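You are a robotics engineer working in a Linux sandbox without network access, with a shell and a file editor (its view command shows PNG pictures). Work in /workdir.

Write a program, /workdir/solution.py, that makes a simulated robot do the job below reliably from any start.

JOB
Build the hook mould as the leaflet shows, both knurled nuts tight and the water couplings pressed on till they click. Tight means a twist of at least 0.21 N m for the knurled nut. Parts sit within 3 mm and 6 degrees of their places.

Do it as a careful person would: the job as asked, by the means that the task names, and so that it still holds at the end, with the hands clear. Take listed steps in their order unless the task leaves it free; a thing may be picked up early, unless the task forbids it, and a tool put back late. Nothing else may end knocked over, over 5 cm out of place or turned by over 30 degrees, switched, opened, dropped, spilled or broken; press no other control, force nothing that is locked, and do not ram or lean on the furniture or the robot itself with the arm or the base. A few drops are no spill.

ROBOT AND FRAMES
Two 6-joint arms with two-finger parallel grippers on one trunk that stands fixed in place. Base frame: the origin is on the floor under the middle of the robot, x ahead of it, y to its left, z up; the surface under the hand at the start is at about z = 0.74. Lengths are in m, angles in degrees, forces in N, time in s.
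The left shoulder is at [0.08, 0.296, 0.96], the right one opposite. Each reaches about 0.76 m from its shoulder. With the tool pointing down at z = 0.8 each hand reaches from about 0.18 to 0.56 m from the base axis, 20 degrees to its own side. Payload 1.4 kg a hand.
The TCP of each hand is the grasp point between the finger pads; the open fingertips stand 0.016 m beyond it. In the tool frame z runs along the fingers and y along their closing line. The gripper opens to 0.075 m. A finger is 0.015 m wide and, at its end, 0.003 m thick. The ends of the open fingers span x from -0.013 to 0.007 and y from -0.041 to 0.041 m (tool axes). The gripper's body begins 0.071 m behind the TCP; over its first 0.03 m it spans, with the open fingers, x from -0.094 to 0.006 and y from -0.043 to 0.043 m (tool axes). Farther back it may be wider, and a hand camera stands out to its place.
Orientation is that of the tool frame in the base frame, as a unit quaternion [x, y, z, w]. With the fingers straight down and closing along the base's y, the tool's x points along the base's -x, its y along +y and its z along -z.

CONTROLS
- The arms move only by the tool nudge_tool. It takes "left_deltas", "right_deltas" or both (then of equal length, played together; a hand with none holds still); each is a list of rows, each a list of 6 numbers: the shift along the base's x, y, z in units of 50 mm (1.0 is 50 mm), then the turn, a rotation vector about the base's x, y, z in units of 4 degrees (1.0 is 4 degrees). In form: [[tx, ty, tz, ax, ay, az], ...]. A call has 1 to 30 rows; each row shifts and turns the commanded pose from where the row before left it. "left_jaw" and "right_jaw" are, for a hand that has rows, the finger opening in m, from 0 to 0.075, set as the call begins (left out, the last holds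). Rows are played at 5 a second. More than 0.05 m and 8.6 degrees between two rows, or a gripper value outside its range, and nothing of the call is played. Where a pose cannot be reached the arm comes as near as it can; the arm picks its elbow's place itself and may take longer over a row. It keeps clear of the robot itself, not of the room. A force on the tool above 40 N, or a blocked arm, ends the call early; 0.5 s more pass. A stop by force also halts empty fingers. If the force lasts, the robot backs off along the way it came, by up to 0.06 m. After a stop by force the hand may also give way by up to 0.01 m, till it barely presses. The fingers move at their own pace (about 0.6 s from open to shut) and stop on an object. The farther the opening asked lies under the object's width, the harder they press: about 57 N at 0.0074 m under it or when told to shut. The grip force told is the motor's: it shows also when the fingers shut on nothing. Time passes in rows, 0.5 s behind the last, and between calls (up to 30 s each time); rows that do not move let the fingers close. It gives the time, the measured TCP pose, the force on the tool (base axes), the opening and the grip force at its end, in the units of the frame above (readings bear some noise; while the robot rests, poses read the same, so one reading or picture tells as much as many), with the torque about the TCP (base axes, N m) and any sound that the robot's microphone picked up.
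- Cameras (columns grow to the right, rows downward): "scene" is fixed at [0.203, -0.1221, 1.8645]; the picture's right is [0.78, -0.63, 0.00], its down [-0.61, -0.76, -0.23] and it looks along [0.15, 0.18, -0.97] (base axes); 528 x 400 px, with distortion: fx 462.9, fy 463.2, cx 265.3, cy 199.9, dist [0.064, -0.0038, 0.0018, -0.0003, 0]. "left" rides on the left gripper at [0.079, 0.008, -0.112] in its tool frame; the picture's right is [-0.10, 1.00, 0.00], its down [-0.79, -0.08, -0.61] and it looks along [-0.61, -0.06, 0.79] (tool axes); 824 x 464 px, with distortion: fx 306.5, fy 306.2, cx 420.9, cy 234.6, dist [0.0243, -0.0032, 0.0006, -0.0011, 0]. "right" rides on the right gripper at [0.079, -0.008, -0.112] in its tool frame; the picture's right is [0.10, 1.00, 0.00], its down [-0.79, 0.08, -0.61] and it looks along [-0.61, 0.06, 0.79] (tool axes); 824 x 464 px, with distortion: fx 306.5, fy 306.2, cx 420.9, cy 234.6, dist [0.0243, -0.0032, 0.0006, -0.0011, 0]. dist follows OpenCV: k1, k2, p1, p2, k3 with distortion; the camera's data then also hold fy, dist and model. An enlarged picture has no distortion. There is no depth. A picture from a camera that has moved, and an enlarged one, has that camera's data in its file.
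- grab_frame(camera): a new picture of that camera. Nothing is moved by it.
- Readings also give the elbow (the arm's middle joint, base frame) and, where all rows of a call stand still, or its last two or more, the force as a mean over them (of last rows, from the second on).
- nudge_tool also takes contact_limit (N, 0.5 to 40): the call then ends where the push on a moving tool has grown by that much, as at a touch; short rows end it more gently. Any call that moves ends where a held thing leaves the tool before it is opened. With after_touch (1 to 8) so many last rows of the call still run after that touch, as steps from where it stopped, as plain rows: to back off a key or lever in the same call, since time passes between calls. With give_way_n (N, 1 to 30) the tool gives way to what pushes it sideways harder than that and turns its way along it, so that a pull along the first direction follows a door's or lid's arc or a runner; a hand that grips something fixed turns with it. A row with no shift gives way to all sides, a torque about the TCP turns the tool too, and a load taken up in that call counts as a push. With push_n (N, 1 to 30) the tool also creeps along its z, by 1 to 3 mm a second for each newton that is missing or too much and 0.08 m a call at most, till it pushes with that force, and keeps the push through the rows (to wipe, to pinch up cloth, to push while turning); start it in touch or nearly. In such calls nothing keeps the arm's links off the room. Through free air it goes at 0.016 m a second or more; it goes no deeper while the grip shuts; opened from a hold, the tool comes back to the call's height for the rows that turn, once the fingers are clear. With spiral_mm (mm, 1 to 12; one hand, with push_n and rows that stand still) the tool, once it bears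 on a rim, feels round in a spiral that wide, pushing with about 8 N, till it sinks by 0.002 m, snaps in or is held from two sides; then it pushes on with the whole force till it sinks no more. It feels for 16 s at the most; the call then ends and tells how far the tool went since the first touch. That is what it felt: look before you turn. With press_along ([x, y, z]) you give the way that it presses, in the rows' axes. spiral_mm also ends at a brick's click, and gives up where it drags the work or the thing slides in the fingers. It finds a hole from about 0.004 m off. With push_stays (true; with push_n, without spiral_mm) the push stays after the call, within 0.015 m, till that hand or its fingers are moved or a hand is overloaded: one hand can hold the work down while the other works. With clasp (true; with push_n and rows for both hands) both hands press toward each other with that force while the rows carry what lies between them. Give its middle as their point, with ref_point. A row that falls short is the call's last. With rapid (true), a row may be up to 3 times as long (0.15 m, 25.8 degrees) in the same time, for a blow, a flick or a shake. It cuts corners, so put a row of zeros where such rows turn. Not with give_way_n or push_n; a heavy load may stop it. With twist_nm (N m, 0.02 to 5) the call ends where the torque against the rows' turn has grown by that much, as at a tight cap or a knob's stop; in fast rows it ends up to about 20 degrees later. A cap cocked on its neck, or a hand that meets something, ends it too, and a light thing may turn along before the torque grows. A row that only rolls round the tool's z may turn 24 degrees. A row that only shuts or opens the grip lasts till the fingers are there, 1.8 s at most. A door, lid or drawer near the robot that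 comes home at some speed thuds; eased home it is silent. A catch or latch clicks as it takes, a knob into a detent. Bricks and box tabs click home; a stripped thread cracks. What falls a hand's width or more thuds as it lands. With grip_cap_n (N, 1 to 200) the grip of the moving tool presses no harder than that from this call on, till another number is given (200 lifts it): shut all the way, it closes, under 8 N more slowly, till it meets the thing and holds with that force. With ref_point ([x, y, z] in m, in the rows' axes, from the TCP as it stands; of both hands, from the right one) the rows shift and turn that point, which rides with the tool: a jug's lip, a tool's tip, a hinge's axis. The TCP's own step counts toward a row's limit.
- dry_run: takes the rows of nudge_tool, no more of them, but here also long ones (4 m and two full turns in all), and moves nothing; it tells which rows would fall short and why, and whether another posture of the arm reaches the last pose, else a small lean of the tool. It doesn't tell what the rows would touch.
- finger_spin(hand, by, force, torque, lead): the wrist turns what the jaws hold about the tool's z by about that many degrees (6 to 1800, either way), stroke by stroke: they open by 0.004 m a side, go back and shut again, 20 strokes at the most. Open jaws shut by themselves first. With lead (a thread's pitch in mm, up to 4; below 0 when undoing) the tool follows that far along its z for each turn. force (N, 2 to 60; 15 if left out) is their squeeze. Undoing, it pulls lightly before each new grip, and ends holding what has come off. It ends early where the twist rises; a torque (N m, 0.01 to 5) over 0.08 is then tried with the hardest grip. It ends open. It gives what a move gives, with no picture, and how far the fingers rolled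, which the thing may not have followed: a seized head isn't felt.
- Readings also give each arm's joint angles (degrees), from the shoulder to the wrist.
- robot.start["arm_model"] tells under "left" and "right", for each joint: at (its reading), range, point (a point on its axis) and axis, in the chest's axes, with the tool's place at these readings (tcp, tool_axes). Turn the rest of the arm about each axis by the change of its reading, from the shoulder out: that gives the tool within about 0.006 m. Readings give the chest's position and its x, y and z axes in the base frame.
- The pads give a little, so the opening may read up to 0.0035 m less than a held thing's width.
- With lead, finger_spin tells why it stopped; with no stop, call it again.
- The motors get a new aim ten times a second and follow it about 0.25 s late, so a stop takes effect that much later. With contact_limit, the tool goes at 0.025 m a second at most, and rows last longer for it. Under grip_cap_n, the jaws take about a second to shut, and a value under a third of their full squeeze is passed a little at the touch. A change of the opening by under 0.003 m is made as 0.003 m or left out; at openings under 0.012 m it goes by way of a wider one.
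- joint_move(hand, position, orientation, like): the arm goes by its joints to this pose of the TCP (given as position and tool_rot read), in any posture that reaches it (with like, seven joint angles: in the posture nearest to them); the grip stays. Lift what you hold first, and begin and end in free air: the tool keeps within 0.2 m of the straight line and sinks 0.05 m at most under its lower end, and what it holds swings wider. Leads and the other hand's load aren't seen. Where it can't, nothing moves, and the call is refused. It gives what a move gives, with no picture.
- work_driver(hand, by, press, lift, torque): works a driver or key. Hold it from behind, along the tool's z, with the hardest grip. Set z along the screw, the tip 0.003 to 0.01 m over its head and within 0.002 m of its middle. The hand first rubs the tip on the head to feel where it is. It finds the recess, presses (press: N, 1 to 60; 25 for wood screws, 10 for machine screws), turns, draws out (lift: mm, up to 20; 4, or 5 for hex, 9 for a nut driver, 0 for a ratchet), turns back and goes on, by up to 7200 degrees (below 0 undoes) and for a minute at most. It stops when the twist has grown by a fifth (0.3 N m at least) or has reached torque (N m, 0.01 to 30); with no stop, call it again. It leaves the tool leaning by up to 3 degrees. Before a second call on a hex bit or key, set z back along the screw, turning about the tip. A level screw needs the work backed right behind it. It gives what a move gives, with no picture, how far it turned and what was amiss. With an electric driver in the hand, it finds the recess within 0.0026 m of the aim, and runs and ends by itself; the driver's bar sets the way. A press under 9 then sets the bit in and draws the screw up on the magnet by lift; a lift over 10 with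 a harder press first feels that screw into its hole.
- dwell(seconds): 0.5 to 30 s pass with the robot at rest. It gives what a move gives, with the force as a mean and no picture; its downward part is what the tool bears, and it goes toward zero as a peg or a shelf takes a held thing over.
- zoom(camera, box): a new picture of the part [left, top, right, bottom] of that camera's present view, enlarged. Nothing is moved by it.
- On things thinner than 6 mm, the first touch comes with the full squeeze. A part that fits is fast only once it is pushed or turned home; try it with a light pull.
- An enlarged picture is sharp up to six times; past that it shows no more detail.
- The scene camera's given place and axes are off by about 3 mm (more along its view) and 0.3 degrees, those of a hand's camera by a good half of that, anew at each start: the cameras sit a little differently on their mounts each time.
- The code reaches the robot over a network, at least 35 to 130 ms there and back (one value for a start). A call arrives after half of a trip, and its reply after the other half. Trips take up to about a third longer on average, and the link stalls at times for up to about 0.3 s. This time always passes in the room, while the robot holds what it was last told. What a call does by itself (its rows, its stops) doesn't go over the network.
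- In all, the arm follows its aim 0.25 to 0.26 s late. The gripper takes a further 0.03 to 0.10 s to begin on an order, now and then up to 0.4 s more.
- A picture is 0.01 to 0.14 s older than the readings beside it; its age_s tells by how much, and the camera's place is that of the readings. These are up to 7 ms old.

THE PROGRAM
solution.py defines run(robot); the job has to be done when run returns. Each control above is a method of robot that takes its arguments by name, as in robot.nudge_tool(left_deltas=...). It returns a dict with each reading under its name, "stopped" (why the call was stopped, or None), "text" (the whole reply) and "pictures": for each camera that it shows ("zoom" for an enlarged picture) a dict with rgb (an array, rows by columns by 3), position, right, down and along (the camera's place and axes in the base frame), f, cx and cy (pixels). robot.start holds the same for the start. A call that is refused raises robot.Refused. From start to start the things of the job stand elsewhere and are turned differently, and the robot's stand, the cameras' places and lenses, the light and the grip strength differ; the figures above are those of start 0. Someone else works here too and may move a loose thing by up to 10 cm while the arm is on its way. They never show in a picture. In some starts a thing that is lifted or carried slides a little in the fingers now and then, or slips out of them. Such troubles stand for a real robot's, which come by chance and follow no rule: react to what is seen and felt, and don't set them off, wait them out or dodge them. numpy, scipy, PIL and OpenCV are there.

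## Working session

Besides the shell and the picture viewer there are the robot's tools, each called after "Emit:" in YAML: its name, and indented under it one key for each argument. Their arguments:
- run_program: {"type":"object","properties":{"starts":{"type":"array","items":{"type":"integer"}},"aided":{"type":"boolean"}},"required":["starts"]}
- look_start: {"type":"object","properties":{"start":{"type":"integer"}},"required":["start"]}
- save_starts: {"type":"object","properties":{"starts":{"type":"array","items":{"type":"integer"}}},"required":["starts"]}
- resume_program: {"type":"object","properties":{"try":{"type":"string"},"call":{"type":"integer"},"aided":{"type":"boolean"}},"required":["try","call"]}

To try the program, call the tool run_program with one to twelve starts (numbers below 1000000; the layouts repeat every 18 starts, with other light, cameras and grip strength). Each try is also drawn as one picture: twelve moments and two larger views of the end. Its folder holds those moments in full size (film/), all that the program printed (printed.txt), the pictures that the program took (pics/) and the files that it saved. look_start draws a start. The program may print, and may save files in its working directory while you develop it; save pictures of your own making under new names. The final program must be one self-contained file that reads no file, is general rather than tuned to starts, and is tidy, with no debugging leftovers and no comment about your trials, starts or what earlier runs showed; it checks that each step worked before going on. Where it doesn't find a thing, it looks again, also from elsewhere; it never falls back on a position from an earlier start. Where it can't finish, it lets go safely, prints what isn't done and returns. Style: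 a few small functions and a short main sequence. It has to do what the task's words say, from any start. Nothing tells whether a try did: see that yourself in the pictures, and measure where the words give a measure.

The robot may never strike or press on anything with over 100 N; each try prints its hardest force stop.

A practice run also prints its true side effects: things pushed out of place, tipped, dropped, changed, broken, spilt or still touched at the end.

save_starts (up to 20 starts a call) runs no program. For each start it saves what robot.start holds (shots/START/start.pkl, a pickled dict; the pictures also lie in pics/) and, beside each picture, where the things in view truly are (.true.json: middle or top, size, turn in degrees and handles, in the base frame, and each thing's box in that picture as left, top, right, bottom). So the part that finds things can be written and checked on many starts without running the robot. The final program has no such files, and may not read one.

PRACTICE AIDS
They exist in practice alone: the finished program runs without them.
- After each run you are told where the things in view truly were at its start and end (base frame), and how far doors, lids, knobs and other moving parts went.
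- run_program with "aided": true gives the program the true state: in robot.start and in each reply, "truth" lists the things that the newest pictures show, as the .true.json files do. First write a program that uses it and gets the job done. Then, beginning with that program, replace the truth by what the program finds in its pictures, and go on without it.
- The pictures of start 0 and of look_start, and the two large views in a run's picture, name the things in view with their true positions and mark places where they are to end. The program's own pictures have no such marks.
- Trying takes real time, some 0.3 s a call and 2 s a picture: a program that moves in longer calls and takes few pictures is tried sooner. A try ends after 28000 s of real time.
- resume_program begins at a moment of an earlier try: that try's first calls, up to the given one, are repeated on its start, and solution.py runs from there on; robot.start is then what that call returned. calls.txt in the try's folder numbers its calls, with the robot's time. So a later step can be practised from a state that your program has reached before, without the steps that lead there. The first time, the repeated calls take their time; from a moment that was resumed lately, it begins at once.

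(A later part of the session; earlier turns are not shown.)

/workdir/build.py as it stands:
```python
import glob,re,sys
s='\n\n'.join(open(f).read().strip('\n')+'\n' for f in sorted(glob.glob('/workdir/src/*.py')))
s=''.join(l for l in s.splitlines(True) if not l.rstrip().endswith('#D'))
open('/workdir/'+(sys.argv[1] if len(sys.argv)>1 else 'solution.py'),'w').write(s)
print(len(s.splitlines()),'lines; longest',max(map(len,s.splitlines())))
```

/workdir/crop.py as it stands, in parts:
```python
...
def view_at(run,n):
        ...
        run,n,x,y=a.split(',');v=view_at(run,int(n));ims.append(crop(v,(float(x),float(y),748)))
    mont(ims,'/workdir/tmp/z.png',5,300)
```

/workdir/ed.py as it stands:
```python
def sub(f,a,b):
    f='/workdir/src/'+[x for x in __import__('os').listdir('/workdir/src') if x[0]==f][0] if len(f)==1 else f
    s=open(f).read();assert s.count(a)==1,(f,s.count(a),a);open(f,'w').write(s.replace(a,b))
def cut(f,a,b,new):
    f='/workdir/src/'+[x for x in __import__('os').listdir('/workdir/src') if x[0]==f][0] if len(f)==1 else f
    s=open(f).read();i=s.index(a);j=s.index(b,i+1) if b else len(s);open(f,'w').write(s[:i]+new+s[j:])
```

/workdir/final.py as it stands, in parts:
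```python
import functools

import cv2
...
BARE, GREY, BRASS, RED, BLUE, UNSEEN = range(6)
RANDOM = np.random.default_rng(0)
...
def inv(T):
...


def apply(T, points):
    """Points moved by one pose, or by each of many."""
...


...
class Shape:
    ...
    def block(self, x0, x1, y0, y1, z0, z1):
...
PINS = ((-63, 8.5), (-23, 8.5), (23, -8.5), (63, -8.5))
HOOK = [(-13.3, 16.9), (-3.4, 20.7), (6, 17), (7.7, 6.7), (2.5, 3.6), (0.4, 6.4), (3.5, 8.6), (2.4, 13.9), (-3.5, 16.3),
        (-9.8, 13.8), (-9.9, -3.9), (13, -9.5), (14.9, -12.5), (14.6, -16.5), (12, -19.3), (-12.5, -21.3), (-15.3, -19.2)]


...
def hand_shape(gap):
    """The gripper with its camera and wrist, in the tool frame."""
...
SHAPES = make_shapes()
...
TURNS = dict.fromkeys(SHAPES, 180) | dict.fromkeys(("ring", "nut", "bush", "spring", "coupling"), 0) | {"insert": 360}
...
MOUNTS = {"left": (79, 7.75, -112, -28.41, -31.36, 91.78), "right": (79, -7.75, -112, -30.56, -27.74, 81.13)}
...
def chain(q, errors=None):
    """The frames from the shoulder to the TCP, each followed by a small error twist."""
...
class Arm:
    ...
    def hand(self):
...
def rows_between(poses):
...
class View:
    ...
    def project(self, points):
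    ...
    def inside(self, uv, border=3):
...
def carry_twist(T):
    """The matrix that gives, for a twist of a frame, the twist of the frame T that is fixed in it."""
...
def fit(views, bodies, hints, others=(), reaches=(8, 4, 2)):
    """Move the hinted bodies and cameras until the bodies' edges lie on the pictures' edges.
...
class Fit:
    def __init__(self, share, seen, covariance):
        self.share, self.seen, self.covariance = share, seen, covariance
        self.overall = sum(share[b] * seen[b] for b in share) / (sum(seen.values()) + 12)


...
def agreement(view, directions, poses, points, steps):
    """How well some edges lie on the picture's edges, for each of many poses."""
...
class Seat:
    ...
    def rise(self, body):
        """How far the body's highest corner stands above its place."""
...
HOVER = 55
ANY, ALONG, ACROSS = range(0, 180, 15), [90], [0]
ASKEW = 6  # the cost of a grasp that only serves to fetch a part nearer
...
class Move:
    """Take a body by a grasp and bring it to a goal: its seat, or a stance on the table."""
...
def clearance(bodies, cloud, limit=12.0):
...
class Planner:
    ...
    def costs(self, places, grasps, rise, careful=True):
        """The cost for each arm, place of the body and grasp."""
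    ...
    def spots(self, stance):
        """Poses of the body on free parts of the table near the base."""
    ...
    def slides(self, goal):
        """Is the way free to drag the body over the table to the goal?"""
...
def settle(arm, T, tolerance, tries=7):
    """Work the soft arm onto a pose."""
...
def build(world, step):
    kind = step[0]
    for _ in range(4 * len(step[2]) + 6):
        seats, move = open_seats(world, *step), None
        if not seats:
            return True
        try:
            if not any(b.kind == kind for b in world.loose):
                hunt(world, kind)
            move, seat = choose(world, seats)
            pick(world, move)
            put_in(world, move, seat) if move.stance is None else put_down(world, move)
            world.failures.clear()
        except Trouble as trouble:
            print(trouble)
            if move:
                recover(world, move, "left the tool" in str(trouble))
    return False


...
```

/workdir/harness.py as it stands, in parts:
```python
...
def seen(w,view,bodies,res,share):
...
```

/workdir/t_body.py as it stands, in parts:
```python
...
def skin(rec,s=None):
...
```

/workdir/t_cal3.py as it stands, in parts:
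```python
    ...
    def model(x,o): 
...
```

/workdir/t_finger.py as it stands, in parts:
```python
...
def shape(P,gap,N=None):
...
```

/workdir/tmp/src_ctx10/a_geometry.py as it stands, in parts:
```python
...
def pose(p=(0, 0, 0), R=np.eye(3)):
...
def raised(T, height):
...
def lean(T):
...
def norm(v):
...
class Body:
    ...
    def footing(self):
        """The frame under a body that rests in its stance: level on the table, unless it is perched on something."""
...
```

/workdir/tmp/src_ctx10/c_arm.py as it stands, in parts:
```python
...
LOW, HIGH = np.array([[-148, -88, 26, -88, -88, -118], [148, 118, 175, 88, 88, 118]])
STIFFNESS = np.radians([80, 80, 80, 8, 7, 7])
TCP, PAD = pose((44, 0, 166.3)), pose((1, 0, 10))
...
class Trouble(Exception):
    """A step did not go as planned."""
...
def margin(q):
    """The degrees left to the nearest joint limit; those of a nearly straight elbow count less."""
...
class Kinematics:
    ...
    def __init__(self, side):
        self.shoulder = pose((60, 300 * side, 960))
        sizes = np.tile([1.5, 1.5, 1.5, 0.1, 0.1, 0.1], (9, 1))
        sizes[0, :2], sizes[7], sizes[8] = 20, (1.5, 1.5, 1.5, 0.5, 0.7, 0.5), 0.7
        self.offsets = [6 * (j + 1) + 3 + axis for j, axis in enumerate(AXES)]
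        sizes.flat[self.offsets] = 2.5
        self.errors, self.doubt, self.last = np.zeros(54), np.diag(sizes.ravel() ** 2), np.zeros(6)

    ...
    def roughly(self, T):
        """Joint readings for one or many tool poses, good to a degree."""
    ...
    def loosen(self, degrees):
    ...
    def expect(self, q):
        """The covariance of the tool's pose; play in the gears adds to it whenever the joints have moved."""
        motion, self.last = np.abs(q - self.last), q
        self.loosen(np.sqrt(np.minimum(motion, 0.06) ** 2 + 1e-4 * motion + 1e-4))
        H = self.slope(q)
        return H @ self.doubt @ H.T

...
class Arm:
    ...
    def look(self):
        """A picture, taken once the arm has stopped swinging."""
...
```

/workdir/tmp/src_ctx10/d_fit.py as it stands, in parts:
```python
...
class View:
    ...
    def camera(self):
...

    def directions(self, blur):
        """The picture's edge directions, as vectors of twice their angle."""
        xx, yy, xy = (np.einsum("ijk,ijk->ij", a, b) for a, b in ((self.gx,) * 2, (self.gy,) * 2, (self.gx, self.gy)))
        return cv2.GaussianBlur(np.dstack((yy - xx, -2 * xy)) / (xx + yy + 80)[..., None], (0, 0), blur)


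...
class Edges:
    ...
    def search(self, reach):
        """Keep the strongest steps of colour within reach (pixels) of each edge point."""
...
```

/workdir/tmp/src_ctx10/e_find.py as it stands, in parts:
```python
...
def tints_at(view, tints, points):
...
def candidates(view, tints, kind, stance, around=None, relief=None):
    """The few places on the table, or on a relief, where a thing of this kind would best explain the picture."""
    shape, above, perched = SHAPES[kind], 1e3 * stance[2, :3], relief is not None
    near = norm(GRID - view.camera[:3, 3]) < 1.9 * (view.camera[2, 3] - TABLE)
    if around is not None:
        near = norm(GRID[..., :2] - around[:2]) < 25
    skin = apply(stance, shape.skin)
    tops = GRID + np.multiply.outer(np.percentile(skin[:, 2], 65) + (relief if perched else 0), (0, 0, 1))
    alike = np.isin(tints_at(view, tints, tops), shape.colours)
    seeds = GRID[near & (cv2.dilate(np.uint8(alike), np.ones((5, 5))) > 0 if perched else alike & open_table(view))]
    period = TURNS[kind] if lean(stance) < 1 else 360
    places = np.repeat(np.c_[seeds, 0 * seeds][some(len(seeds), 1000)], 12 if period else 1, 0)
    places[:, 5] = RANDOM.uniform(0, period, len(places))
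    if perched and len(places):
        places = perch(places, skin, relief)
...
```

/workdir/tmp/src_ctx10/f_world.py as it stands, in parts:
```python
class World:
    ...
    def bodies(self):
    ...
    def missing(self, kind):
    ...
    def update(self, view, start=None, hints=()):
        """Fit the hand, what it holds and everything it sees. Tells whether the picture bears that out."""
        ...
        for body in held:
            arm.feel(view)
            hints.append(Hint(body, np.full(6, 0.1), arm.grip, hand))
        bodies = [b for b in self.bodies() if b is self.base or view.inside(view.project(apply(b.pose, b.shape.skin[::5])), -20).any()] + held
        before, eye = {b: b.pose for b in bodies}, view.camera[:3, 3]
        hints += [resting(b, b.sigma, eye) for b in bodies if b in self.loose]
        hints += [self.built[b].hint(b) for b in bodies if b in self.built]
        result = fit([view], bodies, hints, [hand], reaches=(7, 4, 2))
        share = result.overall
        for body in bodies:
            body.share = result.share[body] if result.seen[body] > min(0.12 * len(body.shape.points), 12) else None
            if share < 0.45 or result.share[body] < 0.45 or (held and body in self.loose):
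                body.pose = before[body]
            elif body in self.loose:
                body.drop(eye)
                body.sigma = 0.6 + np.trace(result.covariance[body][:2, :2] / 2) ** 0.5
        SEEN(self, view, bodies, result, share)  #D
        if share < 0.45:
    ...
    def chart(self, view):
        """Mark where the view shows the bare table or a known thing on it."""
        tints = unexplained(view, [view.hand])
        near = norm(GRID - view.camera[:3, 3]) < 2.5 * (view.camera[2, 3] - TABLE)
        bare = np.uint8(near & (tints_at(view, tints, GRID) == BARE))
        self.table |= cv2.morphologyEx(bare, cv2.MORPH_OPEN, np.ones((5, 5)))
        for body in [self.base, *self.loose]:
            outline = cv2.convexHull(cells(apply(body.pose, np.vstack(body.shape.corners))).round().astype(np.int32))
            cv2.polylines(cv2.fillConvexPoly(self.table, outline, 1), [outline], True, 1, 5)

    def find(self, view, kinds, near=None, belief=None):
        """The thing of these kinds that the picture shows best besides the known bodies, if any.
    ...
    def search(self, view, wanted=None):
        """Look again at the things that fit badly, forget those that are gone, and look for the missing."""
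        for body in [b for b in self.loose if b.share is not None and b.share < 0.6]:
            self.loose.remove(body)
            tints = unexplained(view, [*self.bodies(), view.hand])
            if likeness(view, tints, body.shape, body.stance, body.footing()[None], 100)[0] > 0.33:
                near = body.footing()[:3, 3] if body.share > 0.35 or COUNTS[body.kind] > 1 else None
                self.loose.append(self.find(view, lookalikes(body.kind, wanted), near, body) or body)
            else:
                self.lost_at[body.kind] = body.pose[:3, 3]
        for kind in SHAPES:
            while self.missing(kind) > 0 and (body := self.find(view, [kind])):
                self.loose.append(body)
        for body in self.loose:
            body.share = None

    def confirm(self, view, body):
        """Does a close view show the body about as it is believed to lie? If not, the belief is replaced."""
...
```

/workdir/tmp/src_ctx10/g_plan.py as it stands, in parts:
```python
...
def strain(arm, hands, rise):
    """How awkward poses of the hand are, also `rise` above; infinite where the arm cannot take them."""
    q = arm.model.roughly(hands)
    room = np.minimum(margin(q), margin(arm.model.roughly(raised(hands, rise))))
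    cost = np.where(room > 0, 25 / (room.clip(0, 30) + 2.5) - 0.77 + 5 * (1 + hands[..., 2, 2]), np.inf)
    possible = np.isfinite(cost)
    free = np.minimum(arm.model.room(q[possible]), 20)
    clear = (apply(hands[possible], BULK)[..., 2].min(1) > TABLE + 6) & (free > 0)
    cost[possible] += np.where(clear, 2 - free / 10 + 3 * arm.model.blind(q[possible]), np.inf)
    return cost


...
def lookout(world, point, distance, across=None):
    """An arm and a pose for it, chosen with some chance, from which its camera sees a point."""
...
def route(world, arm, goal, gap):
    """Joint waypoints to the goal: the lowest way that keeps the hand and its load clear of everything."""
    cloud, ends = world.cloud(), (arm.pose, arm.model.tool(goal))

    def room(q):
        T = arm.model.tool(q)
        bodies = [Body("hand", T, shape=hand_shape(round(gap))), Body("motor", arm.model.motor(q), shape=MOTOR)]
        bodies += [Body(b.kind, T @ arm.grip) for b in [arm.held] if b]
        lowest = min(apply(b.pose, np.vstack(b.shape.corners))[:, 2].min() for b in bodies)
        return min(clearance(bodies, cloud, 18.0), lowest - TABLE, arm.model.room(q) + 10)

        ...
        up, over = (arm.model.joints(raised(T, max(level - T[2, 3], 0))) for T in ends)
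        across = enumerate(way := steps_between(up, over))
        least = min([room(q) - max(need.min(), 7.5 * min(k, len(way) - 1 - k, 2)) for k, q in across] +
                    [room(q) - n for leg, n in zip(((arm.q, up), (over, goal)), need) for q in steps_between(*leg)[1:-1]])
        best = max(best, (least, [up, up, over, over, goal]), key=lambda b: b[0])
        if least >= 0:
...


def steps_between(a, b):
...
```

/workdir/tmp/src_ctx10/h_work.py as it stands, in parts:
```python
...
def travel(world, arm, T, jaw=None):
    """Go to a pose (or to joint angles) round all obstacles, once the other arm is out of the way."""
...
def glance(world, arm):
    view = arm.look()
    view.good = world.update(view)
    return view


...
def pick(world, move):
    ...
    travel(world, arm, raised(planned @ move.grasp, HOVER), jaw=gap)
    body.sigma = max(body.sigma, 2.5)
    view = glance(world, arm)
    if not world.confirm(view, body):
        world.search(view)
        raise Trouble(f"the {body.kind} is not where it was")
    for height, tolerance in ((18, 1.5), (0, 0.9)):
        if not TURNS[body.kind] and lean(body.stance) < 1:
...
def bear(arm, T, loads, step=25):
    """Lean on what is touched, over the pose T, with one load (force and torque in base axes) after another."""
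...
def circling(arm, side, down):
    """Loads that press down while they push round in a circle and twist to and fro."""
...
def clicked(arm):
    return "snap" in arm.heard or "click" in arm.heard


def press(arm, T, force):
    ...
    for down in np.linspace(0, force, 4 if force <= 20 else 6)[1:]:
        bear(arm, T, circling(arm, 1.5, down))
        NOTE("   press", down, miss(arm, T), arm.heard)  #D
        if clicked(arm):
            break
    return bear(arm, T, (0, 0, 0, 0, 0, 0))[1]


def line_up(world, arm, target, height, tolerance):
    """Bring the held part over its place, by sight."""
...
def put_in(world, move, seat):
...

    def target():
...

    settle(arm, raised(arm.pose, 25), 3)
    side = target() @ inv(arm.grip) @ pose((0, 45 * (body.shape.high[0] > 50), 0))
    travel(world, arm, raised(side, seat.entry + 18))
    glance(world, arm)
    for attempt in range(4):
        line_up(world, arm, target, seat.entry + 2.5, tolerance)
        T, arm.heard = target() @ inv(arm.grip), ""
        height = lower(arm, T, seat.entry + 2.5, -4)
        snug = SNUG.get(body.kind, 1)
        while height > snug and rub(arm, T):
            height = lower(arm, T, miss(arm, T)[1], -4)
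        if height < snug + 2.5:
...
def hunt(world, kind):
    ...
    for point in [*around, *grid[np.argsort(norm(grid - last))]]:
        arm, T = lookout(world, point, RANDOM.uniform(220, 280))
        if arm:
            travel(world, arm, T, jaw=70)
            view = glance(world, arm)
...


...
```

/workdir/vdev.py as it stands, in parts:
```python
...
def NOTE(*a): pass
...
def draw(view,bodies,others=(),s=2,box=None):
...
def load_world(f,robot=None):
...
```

```bash
cd /workdir && cat vdev.py | head -60; cat t_route.py | head -20; cat > t_f803.py <<'E'
from crop import *
import vdev
v=view_at('047_start253',803)
w=load_world('runs/047_start253/w_799.pkl',Rb)
vdev.FOUND=lambda view,kind,share,seen,colour,bare,body: print(kind,round(share,2),round(seen),round(colour,2),round(bare,2),body.pose[:3,3].round(0),round(lean(body.stance)))
print(v.camera[:3,3], v.q, [(b.kind,b.pose[:2,3].round()) for b in w.loose], w.missing('insert'), w.fallen)
b=w.find(v,['insert']);print(b and b.pose[:3,3])
cv2.imwrite('tmp/z.png',draw(v,w.bodies(),[v.hand],1))
E
python t_f803.py
```

```text
import os
os.environ['OMP_NUM_THREADS']=os.environ['OPENBLAS_NUM_THREADS']='1'
import sys,json,pickle,glob,time,copy
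STOP=None
def FOUND(*a): pass
def SEEN(*a): pass
def CALL(*a): pass
def NOTE(*a): pass
def MARK(*a): pass
def PLAN(*a): pass
for _f in sorted(glob.glob('/workdir/src/*.py')): exec(compile(open(_f).read(),_f,'exec'))
from mont import mont
np.set_printoptions(precision=2,suppress=True,linewidth=200)
NAMES={'water coupling':'coupling','mould base':'base','spacer block':'spacer','return spring':'spring','ejector plate':'ejector plate','pocket plate':'pocket plate','cavity insert':'insert','runner bar':'runner bar','cover plate':'cover plate','sprue bush':'bush','locating ring':'ring','knurled nut':'nut'}
def truth(i):
    return [Body(NAMES[t['name']],flat(t['centre'][0]*1e3,t['centre'][1]*1e3,TABLE,t['yaw'])) for t in json.load(open(f'/workdir/shots/{i%18}/pics/000_scene.true.json'))['things']]
def load(f):
    p=json.load(open(f+'.json')); p={k:(np.array(v) if isinstance(v,list) else v) for k,v in p.items()}
    p['rgb']=cv2.imread(f+'.png')[...,::-1].copy(); return p
def draw(view,bodies,others=(),s=2,box=None):
    im=cv2.resize(view.rgb[...,::-1],None,fx=s,fy=s,interpolation=cv2.INTER_CUBIC)
    e=Edges(view,bodies,Solids([*bodies,*others]))
    if len(e.uv):
        sure=e.search(2).match(0.8)[2]
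        for u,k in zip(e.uv,sure): cv2.circle(im,tuple(np.round(((u+.5)*s-.5)*8).astype(int)),8 if s>1 else 5,(0,255,0) if k>0.5 else (255,0,255),-1,cv2.LINE_AA,3)
    if box is not None: im=im[box[1]*s:box[3]*s,box[0]*s:box[2]*s]
    return im
PAL=np.array([(120,90,60),(200,200,200),(0,200,255),(0,0,255),(255,0,0),(0,0,0)],np.uint8)
def survey_log(d):
    L=pickle.load(open(d+'/log.pkl','rb'));F=sorted(glob.glob(d+'/pics/*t.png'))[2:]
    for l,f in zip(L,F): l['pic']['rgb']=cv2.imread(f)[...,::-1].copy()
    return L
def fake_arm(name):
    a=Arm.__new__(Arm);a.name=name;a.side=1 if name=='left' else -1;a.model=Kinematics(a.side);a.mount=from_twist(MOUNTS[name]);a.held=a.grip=None;return a
def survey_views(d):
    arms={n:fake_arm(n) for n in ('left','right')};V=[]
    for a in arms.values():
        a.q=parking(a);a.gap=74.9;a.find_mount(View(load(d+'/pics/000_'+a.name),a))
    for l in survey_log(d):
        a=arms[l['hand']];a.q=l['q'];a.gap=l['gap'];V.append(View(l['pic'],a))
    return arms,V
import io
class _P(pickle.Pickler):
    def persistent_id(self,o):
        if isinstance(o,Shape): return next((k for k,v in SHAPES.items() if v is o),'hand')
        if type(o).__name__ in('Counted','Robot'): return 'robot'
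        if isinstance(o,dict) and 'stopped' in o: return 'reply'
        if isinstance(o,np.ndarray) and o.shape==(4,4):
            for i,s in enumerate(STEPS):
                for j,p in enumerate(s[2]):
                    if p is o: return f'place {i} {j}'
def save_world(w,f): _P(open(f,'wb')).dump(w)
def load_world(f,robot=None):
    u=pickle.Unpickler(open(f,'rb'))
    u.persistent_load=lambda k: robot if k=='robot' else (robot and robot.start) if k=='reply' else STEPS[int(k.split()[1])][2][int(k.split()[2])] if k.startswith('place') else SHAPES.get(k)
    w=u.load()
    w.__dict__.setdefault('failures',[]);w.__dict__.setdefault('dropped',{});[b.__dict__.setdefault('perched',False) for b in w.bodies()];w.__dict__.setdefault('fallen',set());w.__dict__.setdefault('lost_at',{})
    for b in w.loose:
        s=min(STANCES[b.kind],key=lambda s:np.abs(s-b.stance)[:3,:3].max());b.stance=s
    for a in w.arms: a.fit_share=0.6;a.heard='';a.__dict__.setdefault('eye_at_rest',np.zeros(3))
from vdev import *
import sys
np.set_printoptions(precision=1,suppress=True,linewidth=150)
class Rb:
    start=pickle.load(open('shots/0/start.pkl','rb'))
def world_at(run,n):
    d='runs/'+run;V=pickle.load(open(d+'/views.pkl','rb'));v=min(V,key=lambda v:abs(v['n']-n))
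    m=max(k for k in (int(f.split('_')[-1][:-4]) for f in glob.glob(d+'/w_*.pkl')) if k<=n)
    w=load_world(f'{d}/w_{m}.pkl',Rb);F=[f for f in pickle.load(open(d+'/ft.pkl','rb')) if f[0]<=n]
    for a in w.arms:
        f=[f for f in F if f[1]==a.name][-1];a.aim,a.q=f[2],f[3]
    a=[a for a in w.arms if a.name==v['arm']][0];a.gap=v['gap']
    return w,a,v
if __name__=='__main__':
    w,a,v=world_at('038_start25',1275)
    print([(k,p[:3,3].round()) for k,p,s in v['bodies']])
    P=route(w,a,parking(a),a.gap);print(a.q,*P,sep='\n')
    cloud=w.cloud()
    for p,q in zip([a.q]+P,P):
        for x in np.linspace(p,q,12):
[411.1 166.8 917. ] [-13.6  53.   59.2  56.8 -11.3 -32.1] [('coupling', array([301., 404.])), ('coupling', array([470., 268.])), ('cover plate', array([ 527., -211.])), ('ring', array([ 272., -331.])), ('nut', array([ 281., -245.])), ('runner bar', array([628., -93.]))] 1 {'pocket plate', 'insert', 'spring', 'ejector plate'}
insert 0.26 91 0.54 0.9 [684. 282. 758.] 90
insert 0.25 90 0.5 0.86 [691. 277. 758.] 90
insert 0.26 92 0.48 0.96 [681. 276. 758.] 90
insert 0.22 90 0.47 1.0 [681. 275. 758.] 90
insert 0.29 49 0.49 1.0 [667. 270. 758.] 90
insert 0.2 48 0.5 0.86 [679. 267. 758.] 90
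insert 0.27 49 0.53 1.0 [667. 270. 758.] 90
insert 0.22 90 0.59 0.84 [694. 278. 758.] 90
insert 0.27 43 0.58 0.94 [669. 274. 758.] 90
insert 0.18 89 0.58 1.0 [679. 280. 758.] 90
insert 0.19 90 0.59 1.0 [680. 280. 758.] 90
insert 0.27 43 0.62 0.88 [675. 274. 758.] 90
insert 0.19 86 0.47 0.96 [680. 285. 764.] 90
insert 0.16 50 0.49 1.0 [663. 264. 764.] 90
insert 0.16 49 0.46 1.0 [667. 266. 764.] 90
insert 0.21 50 0.44 1.0 [660. 276. 764.] 90
insert 0.21 50 0.47 1.0 [663. 278. 764.] 90
insert 0.14 94 0.45 1.0 [680. 269. 764.] 90
insert 0.2 51 0.52 1.0 [656. 274. 764.] 90
insert 0.25 51 0.51 1.0 [651. 266. 764.] 90
insert 0.24 95 0.5 1.0 [663. 279. 764.] 90
insert 0.24 92 0.46 1.0 [654. 277. 764.] 90
insert 0.21 96 0.44 1.0 [671. 282. 764.] 90
insert 0.24 96 0.49 1.0 [662. 278. 764.] 90
insert 0.02 167 0.0 1.0 [541. 165. 779.] 0
None
```

View /workdir/tmp/z.png

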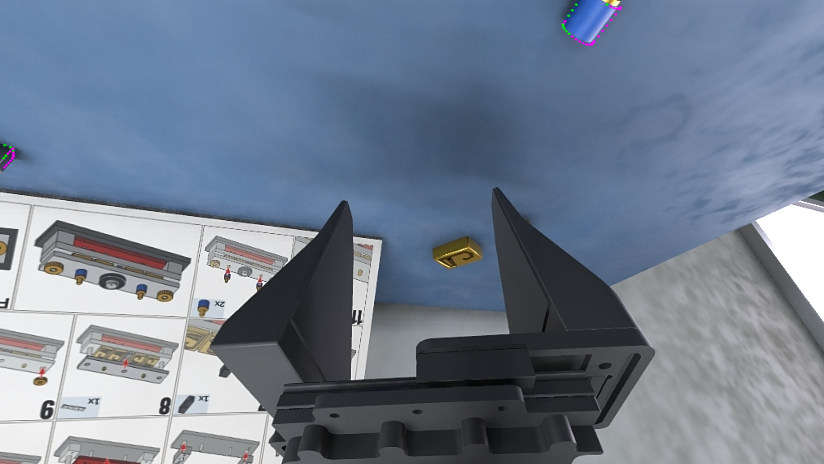

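```bash
cd /workdir && cat > tmp/e1.py <<'E'
import sys;sys.path.insert(0,'/workdir')
from ed import *
# 1 swinging
sub('g','''    q = arm.model.roughly(hands)
    room = np.minimum(margin(q), margin(arm.model.roughly(raised(hands, rise))))
    cost = np.where(room > 0, 25 / (room.clip(0, 30) + 2.5) - 0.77 + 5 * (1 + hands[..., 2, 2]), np.inf)
''','''    q, above = arm.model.roughly(hands), arm.model.roughly(raised(hands, rise))
    room, stretch = np.minimum(margin(q), margin(above)), (STEADY - np.minimum(q, above)[..., 2]).clip(0)
    cost = np.where(room > 0, 25 / (room.clip(0, 30) + 2.5) - 0.77 + 5 * (1 + hands[..., 2, 2]) + stretch ** 2 / 14, np.inf)
''')
sub('c','''STIFFNESS =''','''STEADY = 42  # with its elbow straighter than this the arm does not come to rest
STIFFNESS =''')
sub('c','''        motion, self.last = np.abs(q - self.last), q
        self.loosen(np.sqrt(np.minimum(motion, 0.06) ** 2 + 1e-4 * motion + 1e-4))
''','''        if self.last is not q and min(q[2], self.last[2]) < STEADY - 2:
            self.loosen(np.array([0, 0.7, 0.7, 0.7, 0, 0]))
        motion, self.last = np.abs(q - self.last), q
        self.loosen(np.sqrt(np.minimum(motion, 0.06) ** 2 + 1e-4 * motion + 1e-4))
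''')
sub('c','''np.diag(sizes.ravel() ** 2), np.zeros(6)''','''np.diag(sizes.ravel() ** 2), np.full(6, 60)''')
sub('h','''    body.sigma = max(body.sigma, 2.5)
    view = glance(world, arm)
    if not world.confirm(view, body):
        world.search(view)
        raise Trouble(f"the {body.kind} is not where it was")
''','''    body.sigma, (foreseen,) = max(body.sigma, 2.5), strain(arm, planned[None] @ move.grasp, HOVER)
    view = glance(world, arm)
    if not world.confirm(view, body):
        if view.good:
            world.search(view)
        raise Trouble(f"the {body.kind} is not where it was")
    if not TURNS[body.kind] and lean(body.stance) < 1:
        body.pose = pose(body.pose[:3, 3], planned[:3, :3])
    if strain(arm, body.pose[None] @ move.grasp, HOVER)[0] > foreseen + 4:
        raise Trouble(f"the {body.kind} is harder to reach than it seemed")
''')
# 2 failed update
sub('h','''    view = arm.look()
    view.good = world.update(view)
    return view
''','''    """Take in a new picture; if that fails, once more with less trust in the arm."""
    view = arm.look()
    view.good = world.update(view)
    if not view.good and view.edges > 120:
        arm.model.loosen(0.7)
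        view.good = world.update(view)
    return view
''')
sub('f','''        share = result.overall
        for body in bodies:''','''        share, view.edges = result.overall, sum(result.seen.values())
        for body in bodies:''')
sub('h','''    side = target() @ inv(arm.grip) @ pose((0, 45 * (body.shape.high[0] > 50), 0))
    travel(world, arm, raised(side, seat.entry + 18))
    glance(world, arm)
    for attempt in range(4):
        line_up(''','''    for attempt in range(4):
        if attempt % 2 == 0:
            side = target() @ inv(arm.grip) @ pose((0, 45 * (body.shape.high[0] > 50), 0))
            arm.model.loosen(attempt / 4)
            travel(world, arm, raised(side, seat.entry + 18))
            glance(world, arm)
        line_up(''')
# 3 search
sub('f','''        for body in [b for b in self.loose if b.share is not None and b.share < 0.6]:
''','''        for body in [b for b in self.loose if b.share is not None and b.share < 0.6 and view.near(b.pose[:3, 3], 1.7)]:
''')
sub('f','''                self.lost_at[body.kind] = body.pose[:3, 3]
        for kind in SHAPES:
            while self.missing(kind) > 0 and (body := self.find(view, [kind])):
                self.loose.append(body)
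''','''                self.lost_at[body.kind] = body.pose[:3, 3]
                self.table[norm(GRID - body.footing()[:3, 3]) < 30 + body.shape.high[0]] = 0
        for kind in SHAPES:
            rivals = [kind, "wooden block"] if kind == "insert" else [kind]
            while self.missing(kind) > 0 and (body := self.find(view, [k for k in rivals if self.missing(k) > 0])):
                self.loose.append(body)
''')
sub('d','''    def directions(self, blur):''','''    def near(self, points, limit):
        """Are points no farther off than `limit` times the camera's height over the table?"""
        return norm(points - self.camera[:3, 3]) < limit * (self.camera[2, 3] - TABLE)

    def directions(self, blur):''')
sub('e','''    near = norm(GRID - view.camera[:3, 3]) < 1.9 * (view.camera[2, 3] - TABLE)
    if around is not None:
        near = norm(GRID[..., :2] - around[:2]) < 25
''','''    near = view.near(GRID, 1.9) if around is None else norm(GRID[..., :2] - around[:2]) < 25
''')
sub('f','''        near = norm(GRID - view.camera[:3, 3]) < 2.5 * (view.camera[2, 3] - TABLE)
        bare = np.uint8(near & (tints_at(view, tints, GRID) == BARE))
''','''        bare = np.uint8(view.near(GRID, 2.5) & (tints_at(view, tints, GRID) == BARE))
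''')
sub('h','''        arm, T = lookout(world, point, RANDOM.uniform(220, 280))
        if arm:
''','''        arm, T = lookout(world, point, RANDOM.uniform(220, 280) + np.clip(point[0] - 560, 0, 120))
        if arm:
''')
# 4 press
sub('h','''    return "snap" in arm.heard or "click" in arm.heard
''','''    return max(arm.heard.rfind("snap"), arm.heard.rfind("click")) > arm.heard.rfind("pop")
''')
sub('h','''        bear(arm, T, circling(arm, 1.5, down))
        NOTE("   press"''','''        try:
            bear(arm, T, circling(arm, 1.5, down))
        except Trouble as trouble:
            if "force" not in str(trouble):
                raise
            break
        NOTE("   press"''')
E
python tmp/e1.py && cat t_plan.py | head -30
```

```text
from vdev import *
for i in map(int,sys.argv[1:]):
    w=load_world(f"tmp/world{i}.pkl");t=time.time();out=[]
    for step in STEPS:
        for _ in range(12):
            seats=open_seats(w,*step)
            if not seats or not any(b.kind==step[0] for b in w.loose): break
            m,seat=choose(w,seats);b=m.body
            out.append(f"{b.kind[:3]}{m.arm.name[0].upper()}{m.cost:.0f}/{round(180-lean(b.pose@m.grasp))}"+('' if m.stance is None else 'D>' if m.drags else '>')+('h' if 'plate' in b.kind and m.width not in(50,56) else ''))
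            if not np.isfinite(m.cost): m.stance=None;out[-1]+=str(b.pose[:2,3].round())
            b.pose=m.goal
            if m.stance is None: w.loose.remove(b);w.built[b]=seat
            else: b.stance=m.stance
    print(i,f'{time.time()-t:.0f}s',*out)
```

```bash
cd /workdir && (python t_plan.py 0 1 2 3 4 5 6 7 8 > tmp/p1.txt 2>&1 & python t_plan.py 9 10 11 12 13 14 15 16 17 > tmp/p2.txt 2>&1; wait); cat tmp/p1.txt tmp/p2.txt
```

```text
0 46s spaL1/10 spaL1/20 ejeL2/10 sprL1/0 sprL4/20 pocL2/20 insL2/10 insR2/10 insL3/10 insR5/0> insL2/0 runL6/20 covR3/30 nutL0/10 nutR3/20 busL2/10 rinR3/30 couL7/54> couL0/10 couL7/36> couL0/10
1 59s spaR0/10 spaL1/10 ejeL9/30> ejeL3/20 sprL5/10> sprR1/0 sprR8/48 pocL27/40D>h pocL6/40 insR2/10 insL3/20 insR4/0 insL17/54> insL3/10 runR17/48> runR4/20 covR12/20D>h covR1/20 nutR0/10 nutL6/40 busR1/20 rinR2/20 couL7/54> couL1/20 couL10/0> couL7/36> couR0/10
2 42s spaR0/10 spaL3/20 ejeR16/40D>h ejeR2/20 sprR1/0 sprL5/0> sprR2/0 pocL5/0> pocR1/20 insR3/0 insR3/10 insR4/0 insL5/30 runR4/20 covR2/20 nutR0/10 nutL3/30 busR1/20 rinR3/30 couL7/54> couR0/10 couL8/54> couR1/20
3 79s spaL0/10 spaR0/10 ejeR1/10 sprR2/0 sprR7/20> sprL1/0 pocL0/10 insL1/10 insR2/10 insR9/0> insR2/0 insR11/10 runL4/20 covR0/10 nutR1/0 nutL1/0 busR3/30 rinR1/10 couL10/0> couL7/36> couL0/10 couR15/10> couL8/54> couR1/10
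4 40s spaR3/30 spaL10/30 ejeL26/48D>h ejeL10/40> ejeL2/10 sprL1/0 sprL6/20 pocL4/30 insL2/0 insL2/10 insL4/20 insR7/10> insL4/30 runL4/20 covR7/30> covL2/20 nutL1/10 nutR3/30 busR4/0> busL1/20 rinR5/0> rinL2/20 couL10/0> couL7/36> couL1/10
5 52s spaR1/10 spaL5/30> spaL0/10 ejeL1/10 sprR1/0 sprL3/0 pocL0/10 insR1/10 insL2/0 insL5/20> insL2/10 insR12/20> insR2/10 runL4/20 covR0/10 nutL0/10 nutR0/10 busR0/10 rinR5/20 couL9/0> couL7/36> couL0/10 couL17/30> couL6/54> couL0/10
6 41s spaL0/10 spaR2/20 ejeR10/48> ejeL1/10 sprL1/0 sprR4/20 pocL9/10 insL1/10 insL2/10 insL3/20 insR7/0> insR4/20 runL7/10> runL4/20 covR3/30 nutL0/10 nutR0/10 busR3/30 rinR3/30 couL7/36> couL0/10 couL8/54> couL1/20
7 45s spaL0/10 spaR1/10 ejeL1/10 sprR2/0 sprL6/30> sprL1/0 pocL1/10 insR2/10 insL2/10 insL3/0 insL4/30 runR16/40> runL4/30 covR14/30D>h covR2/20 nutR1/10 nutL3/30 busR2/20 rinR2/20 couL6/36> couL0/10 couL8/54> couL1/20
8 49s spaL0/10 spaR0/10 ejeL7/30 sprL1/0 sprR1/0 pocL4/10 insL1/10 insL2/20 insR3/20 insL5/10 runL5/20 covR2/20 nutL0/10 nutR0/10 busR1/20 rinR4/20 couL8/54> couL1/0 couL10/0> couL8/36> couR1/0
9 69s spaL0/10 spaR1/0 ejeR7/30 sprR1/0 sprL8/40> sprL2/0 pocL2/20 insR2/10 insR4/30 insL5/20> insL1/10 insL7/20> insL2/10 runL7/0> runL4/20 covR1/20 nutL0/10 nutR0/10 busR3/10 rinR2/20 couL9/0> couL7/36> couL0/10 couL10/0> couL7/54> couR0/10
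10 49s spaL2/20 spaR3/30 ejeR18/48D>h ejeR3/20 sprR5/20 sprR32/54 pocL20/40D>h pocL7/40 insR3/0 insR4/0 insL4/30 insL9/10> insL6/30 runL7/0> runR4/30 covR4/10 nutR1/20 nutL2/20 busR2/20 rinR3/30 couR8/54> couR1/20 couL9/54> couL3/30
11 51s spaL1/10 spaR6/40 ejeR6/20> ejeR1/10 sprR1/0 sprR3/0 pocL3/20 insR2/10 insR2/20 insL4/20 insR7/0> insR2/0 runR4/20 covR0/10 nutL0/10 nutR2/20 busL4/20 rinR1/10 couL8/36> couR0/10 couL11/20> couL7/36> couR0/10
12 51s spaL0/10 spaR1/10 ejeL7/30 sprL1/0 sprL4/10 pocL0/10 insR1/10 insL2/0 insL2/10 insL3/10 runL4/20 covR2/20 nutR0/10 nutL2/20 busR1/20 rinR2/20 couL9/0> couL6/54> couL0/10 couL10/0> couL6/36> couL0/10
13 42s spaR1/10 spaL1/10 ejeL16/40D>h ejeR2/20 sprR8/48 sprL12/48> sprR4/0 pocL16/40D>h pocL2/20 insL2/0 insR3/10 insL3/10 insL4/20 runL4/20 covR3/20 nutR0/10 nutL1/10 busL1/20 rinR3/20 couL7/54> couL1/10 couL8/54> couR1/20
14 22s spaR0/10 spaL1/10 ejeL17/40D>h ejeR5/30 sprL2/0 sprR2/0 pocL6/40 insL1/10 insL2/0 insL4/20 insR6/0 runR4/30 covR3/20 nutR0/10 nutL1/10 busR2/20 rinR2/20 couL7/54> couL1/10
15 80s spaR0/10 spaL1/10 ejeR7/30> ejeR1/10 sprR1/0 sprL4/20 pocL2/20 insL2/20 insR3/10 insL5/0> insL2/10 insR5/10 runR4/20 covR12/30D>h covR0/10 nutR1/20 nutL3/30 busR0/10 rinR1/10 couL9/0> couR7/54> couR0/10 couL11/30> couL7/54> couL1/10
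16 40s spaL0/10 spaL4/0> spaR0/10 ejeR11/54> ejeR1/10 sprR1/0 sprL3/0 pocL2/20 insR1/10 insR4/20 insR4/30 insL5/0> insL2/10 runR4/20 covR1/20 nutR0/10 nutL0/10 busR1/20 rinR2/20 couL7/36> couR0/10 couL7/54> couL1/10
17 50s spaR0/10 spaL0/10 ejeR1/10 sprR1/0 sprL2/0 pocL1/20 insL2/10 insR2/10 insL4/20 insR16/10> insR2/0 runR4/20 covR1/10 nutR0/10 nutL7/30> nutL0/10 busR0/10 rinR5/20 couL7/36> couL0/10 couL9/10> couR7/54> couR0/10
```

```bash
cd /workdir && awk 'length>120 && !/#D$/ {print FILENAME":"FNR": "length}' src/*.py | wc -l; awk 'length>124 && !/#D$/ {print FILENAME":"FNR": "$0}' src/*.py; grep -n "\.low\b" src/*.py *.py | head; python -m pyflakes --version 2>&1 | head -1
```

```text
26
src/c_arm.py:197:         return np.multiply(picture["position"], 1000) - apply(self.model.shoulder @ chain(self.q)[-1], MOUNTS[self.name][:3])
src/e_find.py:22:     return np.array([sigma, sigma, 0.15, 0.15, 0.15, spin]) + body.perched * np.array([0, 0, sigma, sigma, min(spin, sigma), 0])
src/e_find.py:188:         good = body.share > (0.48 if body.kind == "bush" else 0.55) - lenience + 0.5 * max(0.7 - bare, 0) * (not body.perched)
src/f_world.py:62:         bodies = [b for b in self.bodies() if b is self.base or view.inside(view.project(apply(b.pose, b.shape.skin[::5])), -20).any()] + held
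src/f_world.py:89:         first, slid = fit([view], mould, [hint], others, (5, 2)), carry_twist(inv(self.base.pose) @ start) * (20, 20, 0, 0, 0, 7)
src/f_world.py:180:     return [k for k, shape in SHAPES.items() if shape.tint == SHAPES[kind].tint and (k in (kind, wanted) or shape.tint == BLUE)]
src/g_plan.py:11:     "insert": [(0, 8.5, ACROSS, 48, 0), (0, 8.5, ALONG, 36, 1.5), (0, 6, [68, 112], 55, ASKEW), (0, 6, [20, 160], 62, ASKEW)],
src/g_plan.py:20: BULK_SKIN, MOTOR_SKIN = (skin[skin[:, 2] < top][::step] for skin, top, step in ((hand_shape(40).skin, -50, 25), (MOTOR.skin, 99, 12)))
src/g_plan.py:93:             room = min(clearance([wide, shut], self.cloud, 4.0), clearance([wide], apply(place, self.body.shape.skin), 3.5) + 0.5)
src/g_plan.py:145:                 put = 3 + self.costs(places, grasps, HOVER, False) + left[:, None] + np.where(grasps.cost < ASKEW, 0, np.inf)
src/g_plan.py:180:                 moves.append(Move(3 + first.min() + rest, self.world.arms[a], self.body, grasps, n, spots[i], stance, slides[i]))
src/h_work.py:83:         if settle(arm, raised(body.pose @ move.grasp, height), tolerance) > 4.5 + max(height / 4, 3 * (lean(body.stance) > 1)):
src/h_work.py:351:     around = [last + (70 * k * np.cos(a), 70 * k * np.sin(a), 0) for k, a in zip((0, 0, 1, 1, 1, 1), np.arange(6) * np.pi / 2)]
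src/a_geometry.py:100:        self.low, self.high = np.vstack(self.corners).min(0), np.vstack(self.corners).max(0)
final.py:99:        self.low, self.high = np.vstack(self.corners).min(0), np.vstack(self.corners).max(0)
python3.13: No module named pyflakes
```

```bash
cd /workdir && awk 'length>120 && length<=124 && !/#D$/ {print FILENAME":"FNR": "$0}' src/*.py
```

```text
src/b_parts.py:7:         (-9.8, 13.8), (-9.9, -3.9), (13, -9.5), (14.9, -12.5), (14.6, -16.5), (12, -19.3), (-12.5, -21.3), (-15.3, -19.2)]
src/b_parts.py:48:     hand = Shape().block(-94, 8, -45, 45, -105, -70).block(-85, 5, -38, 38, -210, -105).block(5, 94, -22, 22, -140, -116)
src/b_parts.py:70: WAISTS = {"spacer": 15, "insert": 8, "runner bar": 8, "spring": 9.5, "nut": 8.7, "bush": 19.7, "ring": 5, "coupling": 11}
src/c_arm.py:206:                 size = max(max(norm(r[:3]) * 50 / step, norm(r[3:]) * 4 / min(8.4, step / 3)) for r in rows_between(leg))
src/e_find.py:137:         score = colour + 0.7 * bare + (blur and 1.5 * blur * agreement(view, view.directions(blur), poses, points, steps))
src/e_find.py:197:     return (body.share + colour - 0.9) * seen ** 0.5 * (1 - 0.08 * body.perched) if good and colour > 0.6 - lenience else 0
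src/f_world.py:91:         for doubt in (wide, slid @ slid.T + wide / 9) if first.overall < 0.55 and sum(first.seen.values()) > 120 else ():
src/g_plan.py:66:     cost = np.where(room > 0, 25 / (room.clip(0, 30) + 2.5) - 0.77 + 5 * (1 + hands[..., 2, 2]) + stretch ** 2 / 14, np.inf)
src/g_plan.py:128:         ranges = ((260, -450, 0), (560, 450, 360), 200), ((x - 160, y - 120, yaw - 70), (x + 10, y + 120, yaw + 70), 100)
src/g_plan.py:212:             options.append((len(run) - abs(tilt) / 3 - RANDOM.uniform(0, chance), arm, hands[marks.index(run):][:len(run)]))
src/g_plan.py:237:                     [room(q) - n for leg, n in zip(((arm.q, up), (over, goal)), need) for q in steps_between(*leg)[1:-1]])
src/h_work.py:136:     return [(side * np.cos(a), side * np.sin(a), -down, 0, 0, twist * np.sin(2.5 * a)) for a in np.arange(17) * np.pi / 4]
src/h_work.py:297:         if seat.rise(body) < 2.8 + attempt / 2 and (body.share or 0) > (0.64 - attempt / 25 if TURNS[body.kind] else 0.45):
```

```bash
cd /workdir && cat > tmp/e2.py <<'E'
import sys;sys.path.insert(0,'/workdir')
from ed import *
sub('a','import functools\n','''"""Build the hook mould with two soft arms, guided by their hand cameras.

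The arms first look over the table. Shapes of the parts are fitted to the pictures' edges, which finds the parts and
teaches a filter the errors of each arm. Each part is then picked (and set down again, if it needs another grip), lined
up by sight, felt into its place and looked at. Lengths are in mm, angles in degrees; poses are 4 x 4 matrices.
"""
import functools
''')
sub('a','self.low, self.high = np.vstack(self.corners).min(0), np.vstack(self.corners).max(0)','self.high = np.vstack(self.corners).max(0)')
sub('b','''HOOK = [(-13.3, 16.9), (-3.4, 20.7), (6, 17), (7.7, 6.7), (2.5, 3.6), (0.4, 6.4), (3.5, 8.6), (2.4, 13.9), (-3.5, 16.3),
        (-9.8, 13.8), (-9.9, -3.9), (13, -9.5), (14.9, -12.5), (14.6, -16.5), (12, -19.3), (-12.5, -21.3), (-15.3, -19.2)]''',
'''HOOK = [(-13.3, 16.9), (-3.4, 20.7), (6, 17), (7.7, 6.7), (2.5, 3.6), (0.4, 6.4), (3.5, 8.6), (2.4, 13.9),
        (-3.5, 16.3), (-9.8, 13.8), (-9.9, -3.9), (13, -9.5), (14.9, -12.5), (14.6, -16.5), (12, -19.3),
        (-12.5, -21.3), (-15.3, -19.2)]''')
sub('b','''.block(-85, 5, -38, 38, -210, -105).block(5, 94, -22, 22, -140, -116)
''','''.block(-85, 5, -38, 38, -210, -105)
    hand.block(5, 94, -22, 22, -140, -116)
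''')
sub('b','''"bush": 19.7, "ring": 5, "coupling": 11}''','''"bush": 19.7, "ring": 5,
          "coupling": 11}''')
sub('c','''        return np.multiply(picture["position"], 1000) - apply(self.model.shoulder @ chain(self.q)[-1], MOUNTS[self.name][:3])
''','''        tool = self.model.shoulder @ chain(self.q)[-1]
        return np.multiply(picture["position"], 1000) - apply(tool, MOUNTS[self.name][:3])
''')
sub('c','''                size = max(max(norm(r[:3]) * 50 / step, norm(r[3:]) * 4 / min(8.4, step / 3)) for r in rows_between(leg))
''','''                shift, angle = norm(np.reshape(rows_between(leg), (-1, 2, 3))).max(0)
                size = max(shift * 50 / step, angle * 4 / min(8.4, step / 3))
''')
sub('e','''    return np.array([sigma, sigma, 0.15, 0.15, 0.15, spin]) + body.perched * np.array([0, 0, sigma, sigma, min(spin, sigma), 0])
''','''    tipping = np.array([0, 0, sigma, sigma, min(spin, sigma), 0])
    return np.array([sigma, sigma, 0.15, 0.15, 0.15, spin]) + body.perched * tipping
''')
sub('e','''        score = colour + 0.7 * bare + (blur and 1.5 * blur * agreement(view, view.directions(blur), poses, points, steps))
''','''        score = colour + 0.7 * bare
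        if blur:
            score += 1.5 * blur * agreement(view, view.directions(blur), poses, points, steps)
''')
sub('e','''        good = body.share > (0.48 if body.kind == "bush" else 0.55) - lenience + 0.5 * max(0.7 - bare, 0) * (not body.perched)
''','''        crowded = 0 if body.perched else 0.5 * max(0.7 - bare, 0)
        good = body.share > (0.48 if body.kind == "bush" else 0.55) - lenience + crowded
''')
sub('e','''    return (body.share + colour - 0.9) * seen ** 0.5 * (1 - 0.08 * body.perched) if good and colour > 0.6 - lenience else 0
''','''    good = good and colour > 0.6 - lenience
    return (body.share + colour - 0.9) * seen ** 0.5 * (1 - 0.08 * body.perched) if good else 0
''')
sub('f','''        bodies = [b for b in self.bodies() if b is self.base or view.inside(view.project(apply(b.pose, b.shape.skin[::5])), -20).any()] + held
''','''        bodies = [b for b in self.bodies() if b is self.base or view.covers(b)] + held
''')
sub('d','''    def near(self, points, limit):''','''    def covers(self, body):
        return self.inside(self.project(apply(body.pose, body.shape.skin[::5])), -20).any()

    def near(self, points, limit):''')
sub('f','''        first, slid = fit([view], mould, [hint], others, (5, 2)), carry_twist(inv(self.base.pose) @ start) * (20, 20, 0, 0, 0, 7)
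        wide = np.diag([3, 3, 3, 0.7, 0.7, 0.7]) ** 2
        for doubt in (wide, slid @ slid.T + wide / 9) if first.overall < 0.55 and sum(first.seen.values()) > 120 else ():
''','''        first, wide = fit([view], mould, [hint], others, (5, 2)), np.diag([3, 3, 3, 0.7, 0.7, 0.7]) ** 2
        slid = carry_twist(inv(self.base.pose) @ start) * (20, 20, 0, 0, 0, 7)
        for doubt in (wide, slid @ slid.T + wide / 9) if first.overall < 0.55 and first.edges > 120 else ():
''')
sub('d','''        self.share, self.seen, self.covariance = share, seen, covariance
        self.overall = sum(share[b] * seen[b] for b in share) / (sum(seen.values()) + 12)''','''        self.share, self.seen, self.covariance, self.edges = share, seen, covariance, sum(seen.values())
        self.overall = sum(share[b] * seen[b] for b in share) / (self.edges + 12)''')
sub('f','result.overall, sum(result.seen.values())','result.overall, result.edges')
sub('f','''    return [k for k, shape in SHAPES.items() if shape.tint == SHAPES[kind].tint and (k in (kind, wanted) or shape.tint == BLUE)]
''','''    tint = SHAPES[kind].tint
    return [k for k, shape in SHAPES.items() if shape.tint == tint and (k in (kind, wanted) or tint == BLUE)]
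''')
sub('g','''(0, 8.5, ALONG, 36, 1.5), (0, 6, [68, 112], 55, ASKEW), (0, 6, [20, 160], 62, ASKEW)],''','''(0, 8.5, ALONG, 36, 1.5),
               (0, 6, [68, 112], 55, ASKEW), (0, 6, [20, 160], 62, ASKEW)],''')
sub('g','''BULK_SKIN, MOTOR_SKIN = (skin[skin[:, 2] < top][::step] for skin, top, step in ((hand_shape(40).skin, -50, 25), (MOTOR.skin, 99, 12)))
''','''BULK_SKIN = np.array([p for p in hand_shape(40).skin if p[2] < -50][::25])
MOTOR_SKIN = np.array([p for p in MOTOR.skin if p[2] < 99][::12])
''')
sub('g','''    cost = np.where(room > 0, 25 / (room.clip(0, 30) + 2.5) - 0.77 + 5 * (1 + hands[..., 2, 2]) + stretch ** 2 / 14, np.inf)
''','''    cost = 25 / (room.clip(0, 30) + 2.5) - 0.77 + 5 * (1 + hands[..., 2, 2]) + stretch ** 2 / 14
    cost[~(room > 0)] = np.inf
''')
sub('g','''            room = min(clearance([wide, shut], self.cloud, 4.0), clearance([wide], apply(place, self.body.shape.skin), 3.5) + 0.5)
''','''            own = apply(place, self.body.shape.skin)
            room = min(clearance([wide, shut], self.cloud, 4.0), clearance([wide], own, 3.5) + 0.5)
''')
sub('g','''        ranges = ((260, -450, 0), (560, 450, 360), 200), ((x - 160, y - 120, yaw - 70), (x + 10, y + 120, yaw + 70), 100)
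        found = []
        for low, high, count in ranges:
''','''        nearby, found = ((x - 160, y - 120, yaw - 70), (x + 10, y + 120, yaw + 70), 100), []
        for low, high, count in ((260, -450, 0), (560, 450, 360), 200), nearby:
''')
sub('g','''                put = 3 + self.costs(places, grasps, HOVER, False) + left[:, None] + np.where(grasps.cost < ASKEW, 0, np.inf)
''','''                put = 3 + self.costs(places, grasps, HOVER, False) + left[:, None]
                put[..., grasps.cost >= ASKEW] = np.inf
''')
sub('g','''                moves.append(Move(3 + first.min() + rest, self.world.arms[a], self.body, grasps, n, spots[i], stance, slides[i]))
''','''                cost, arm = 3 + first.min() + rest, self.world.arms[a]
                moves.append(Move(cost, arm, self.body, grasps, n, spots[i], stance, slides[i]))
''')
sub('g','''            options.append((len(run) - abs(tilt) / 3 - RANDOM.uniform(0, chance), arm, hands[marks.index(run):][:len(run)]))
''','''            worth = len(run) - abs(tilt) / 3 - RANDOM.uniform(0, chance)
            options.append((worth, arm, hands[marks.index(run):][:len(run)]))
''')
sub('g','''        across = enumerate(way := steps_between(up, over))
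        least = min([room(q) - max(need.min(), 7.5 * min(k, len(way) - 1 - k, 2)) for k, q in across] +
                    [room(q) - n for leg, n in zip(((arm.q, up), (over, goal)), need) for q in steps_between(*leg)[1:-1]])
''','''        across, legs = steps_between(up, over), (steps_between(arm.q, up), steps_between(over, goal))
        least = min([room(q) - max(need.min(), 7.5 * min(k, len(across) - 1 - k, 2)) for k, q in enumerate(across)] +
                    [room(q) - n for leg, n in zip(legs, need) for q in leg[1:-1]])
''')
sub('h','''        if settle(arm, raised(body.pose @ move.grasp, height), tolerance) > 4.5 + max(height / 4, 3 * (lean(body.stance) > 1)):
''','''        limit = 4.5 + max(height / 4, 3 * (lean(body.stance) > 1))
        if settle(arm, raised(body.pose @ move.grasp, height), tolerance) > limit:
''')
sub('h','''    return [(side * np.cos(a), side * np.sin(a), -down, 0, 0, twist * np.sin(2.5 * a)) for a in np.arange(17) * np.pi / 4]
''','''    angles = np.arange(17) * np.pi / 4
    return [(side * np.cos(a), side * np.sin(a), -down, 0, 0, twist * np.sin(2.5 * a)) for a in angles]
''')
sub('h','''        if seat.rise(body) < 2.8 + attempt / 2 and (body.share or 0) > (0.64 - attempt / 25 if TURNS[body.kind] else 0.45):
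''','''        enough = 0.64 - attempt / 25 if TURNS[body.kind] else 0.45
        if seat.rise(body) < 2.8 + attempt / 2 and (body.share or 0) > enough:
''')
sub('h','''    around = [last + (70 * k * np.cos(a), 70 * k * np.sin(a), 0) for k, a in zip((0, 0, 1, 1, 1, 1), np.arange(6) * np.pi / 2)]
''','''    around = last + [(0, 0, 0), (0, 0, 0), (-70, 0, 0), (0, -70, 0), (70, 0, 0), (0, 70, 0)]
''')
sub('h','''            world.failures.clear()
        except Trouble as trouble:''','''            world.failures.clear()
        except (Trouble, np.linalg.LinAlgError) as trouble:''')
E
python tmp/e2.py && python build.py final.py && python -c "import final" && python t_plan.py 14 && sed -i 's/^CAP=.*/CAP=130/' harness.py && cat solution.py
```

```text
1844 lines; longest 120
14 21s spaR0/10 spaL1/10 ejeL16/40D>h ejeL2/10 sprL2/0 sprR2/0 pocL6/40 insL1/10 insL2/0 insL4/20 insR6/0 runR4/30 covR3/20 nutR0/10 nutL1/10 busR2/20 rinR2/20 couL7/54> couL1/10
import sys
sys.path.insert(0,'/workdir')
import harness,vdev
def run(robot): harness.go(robot)
```

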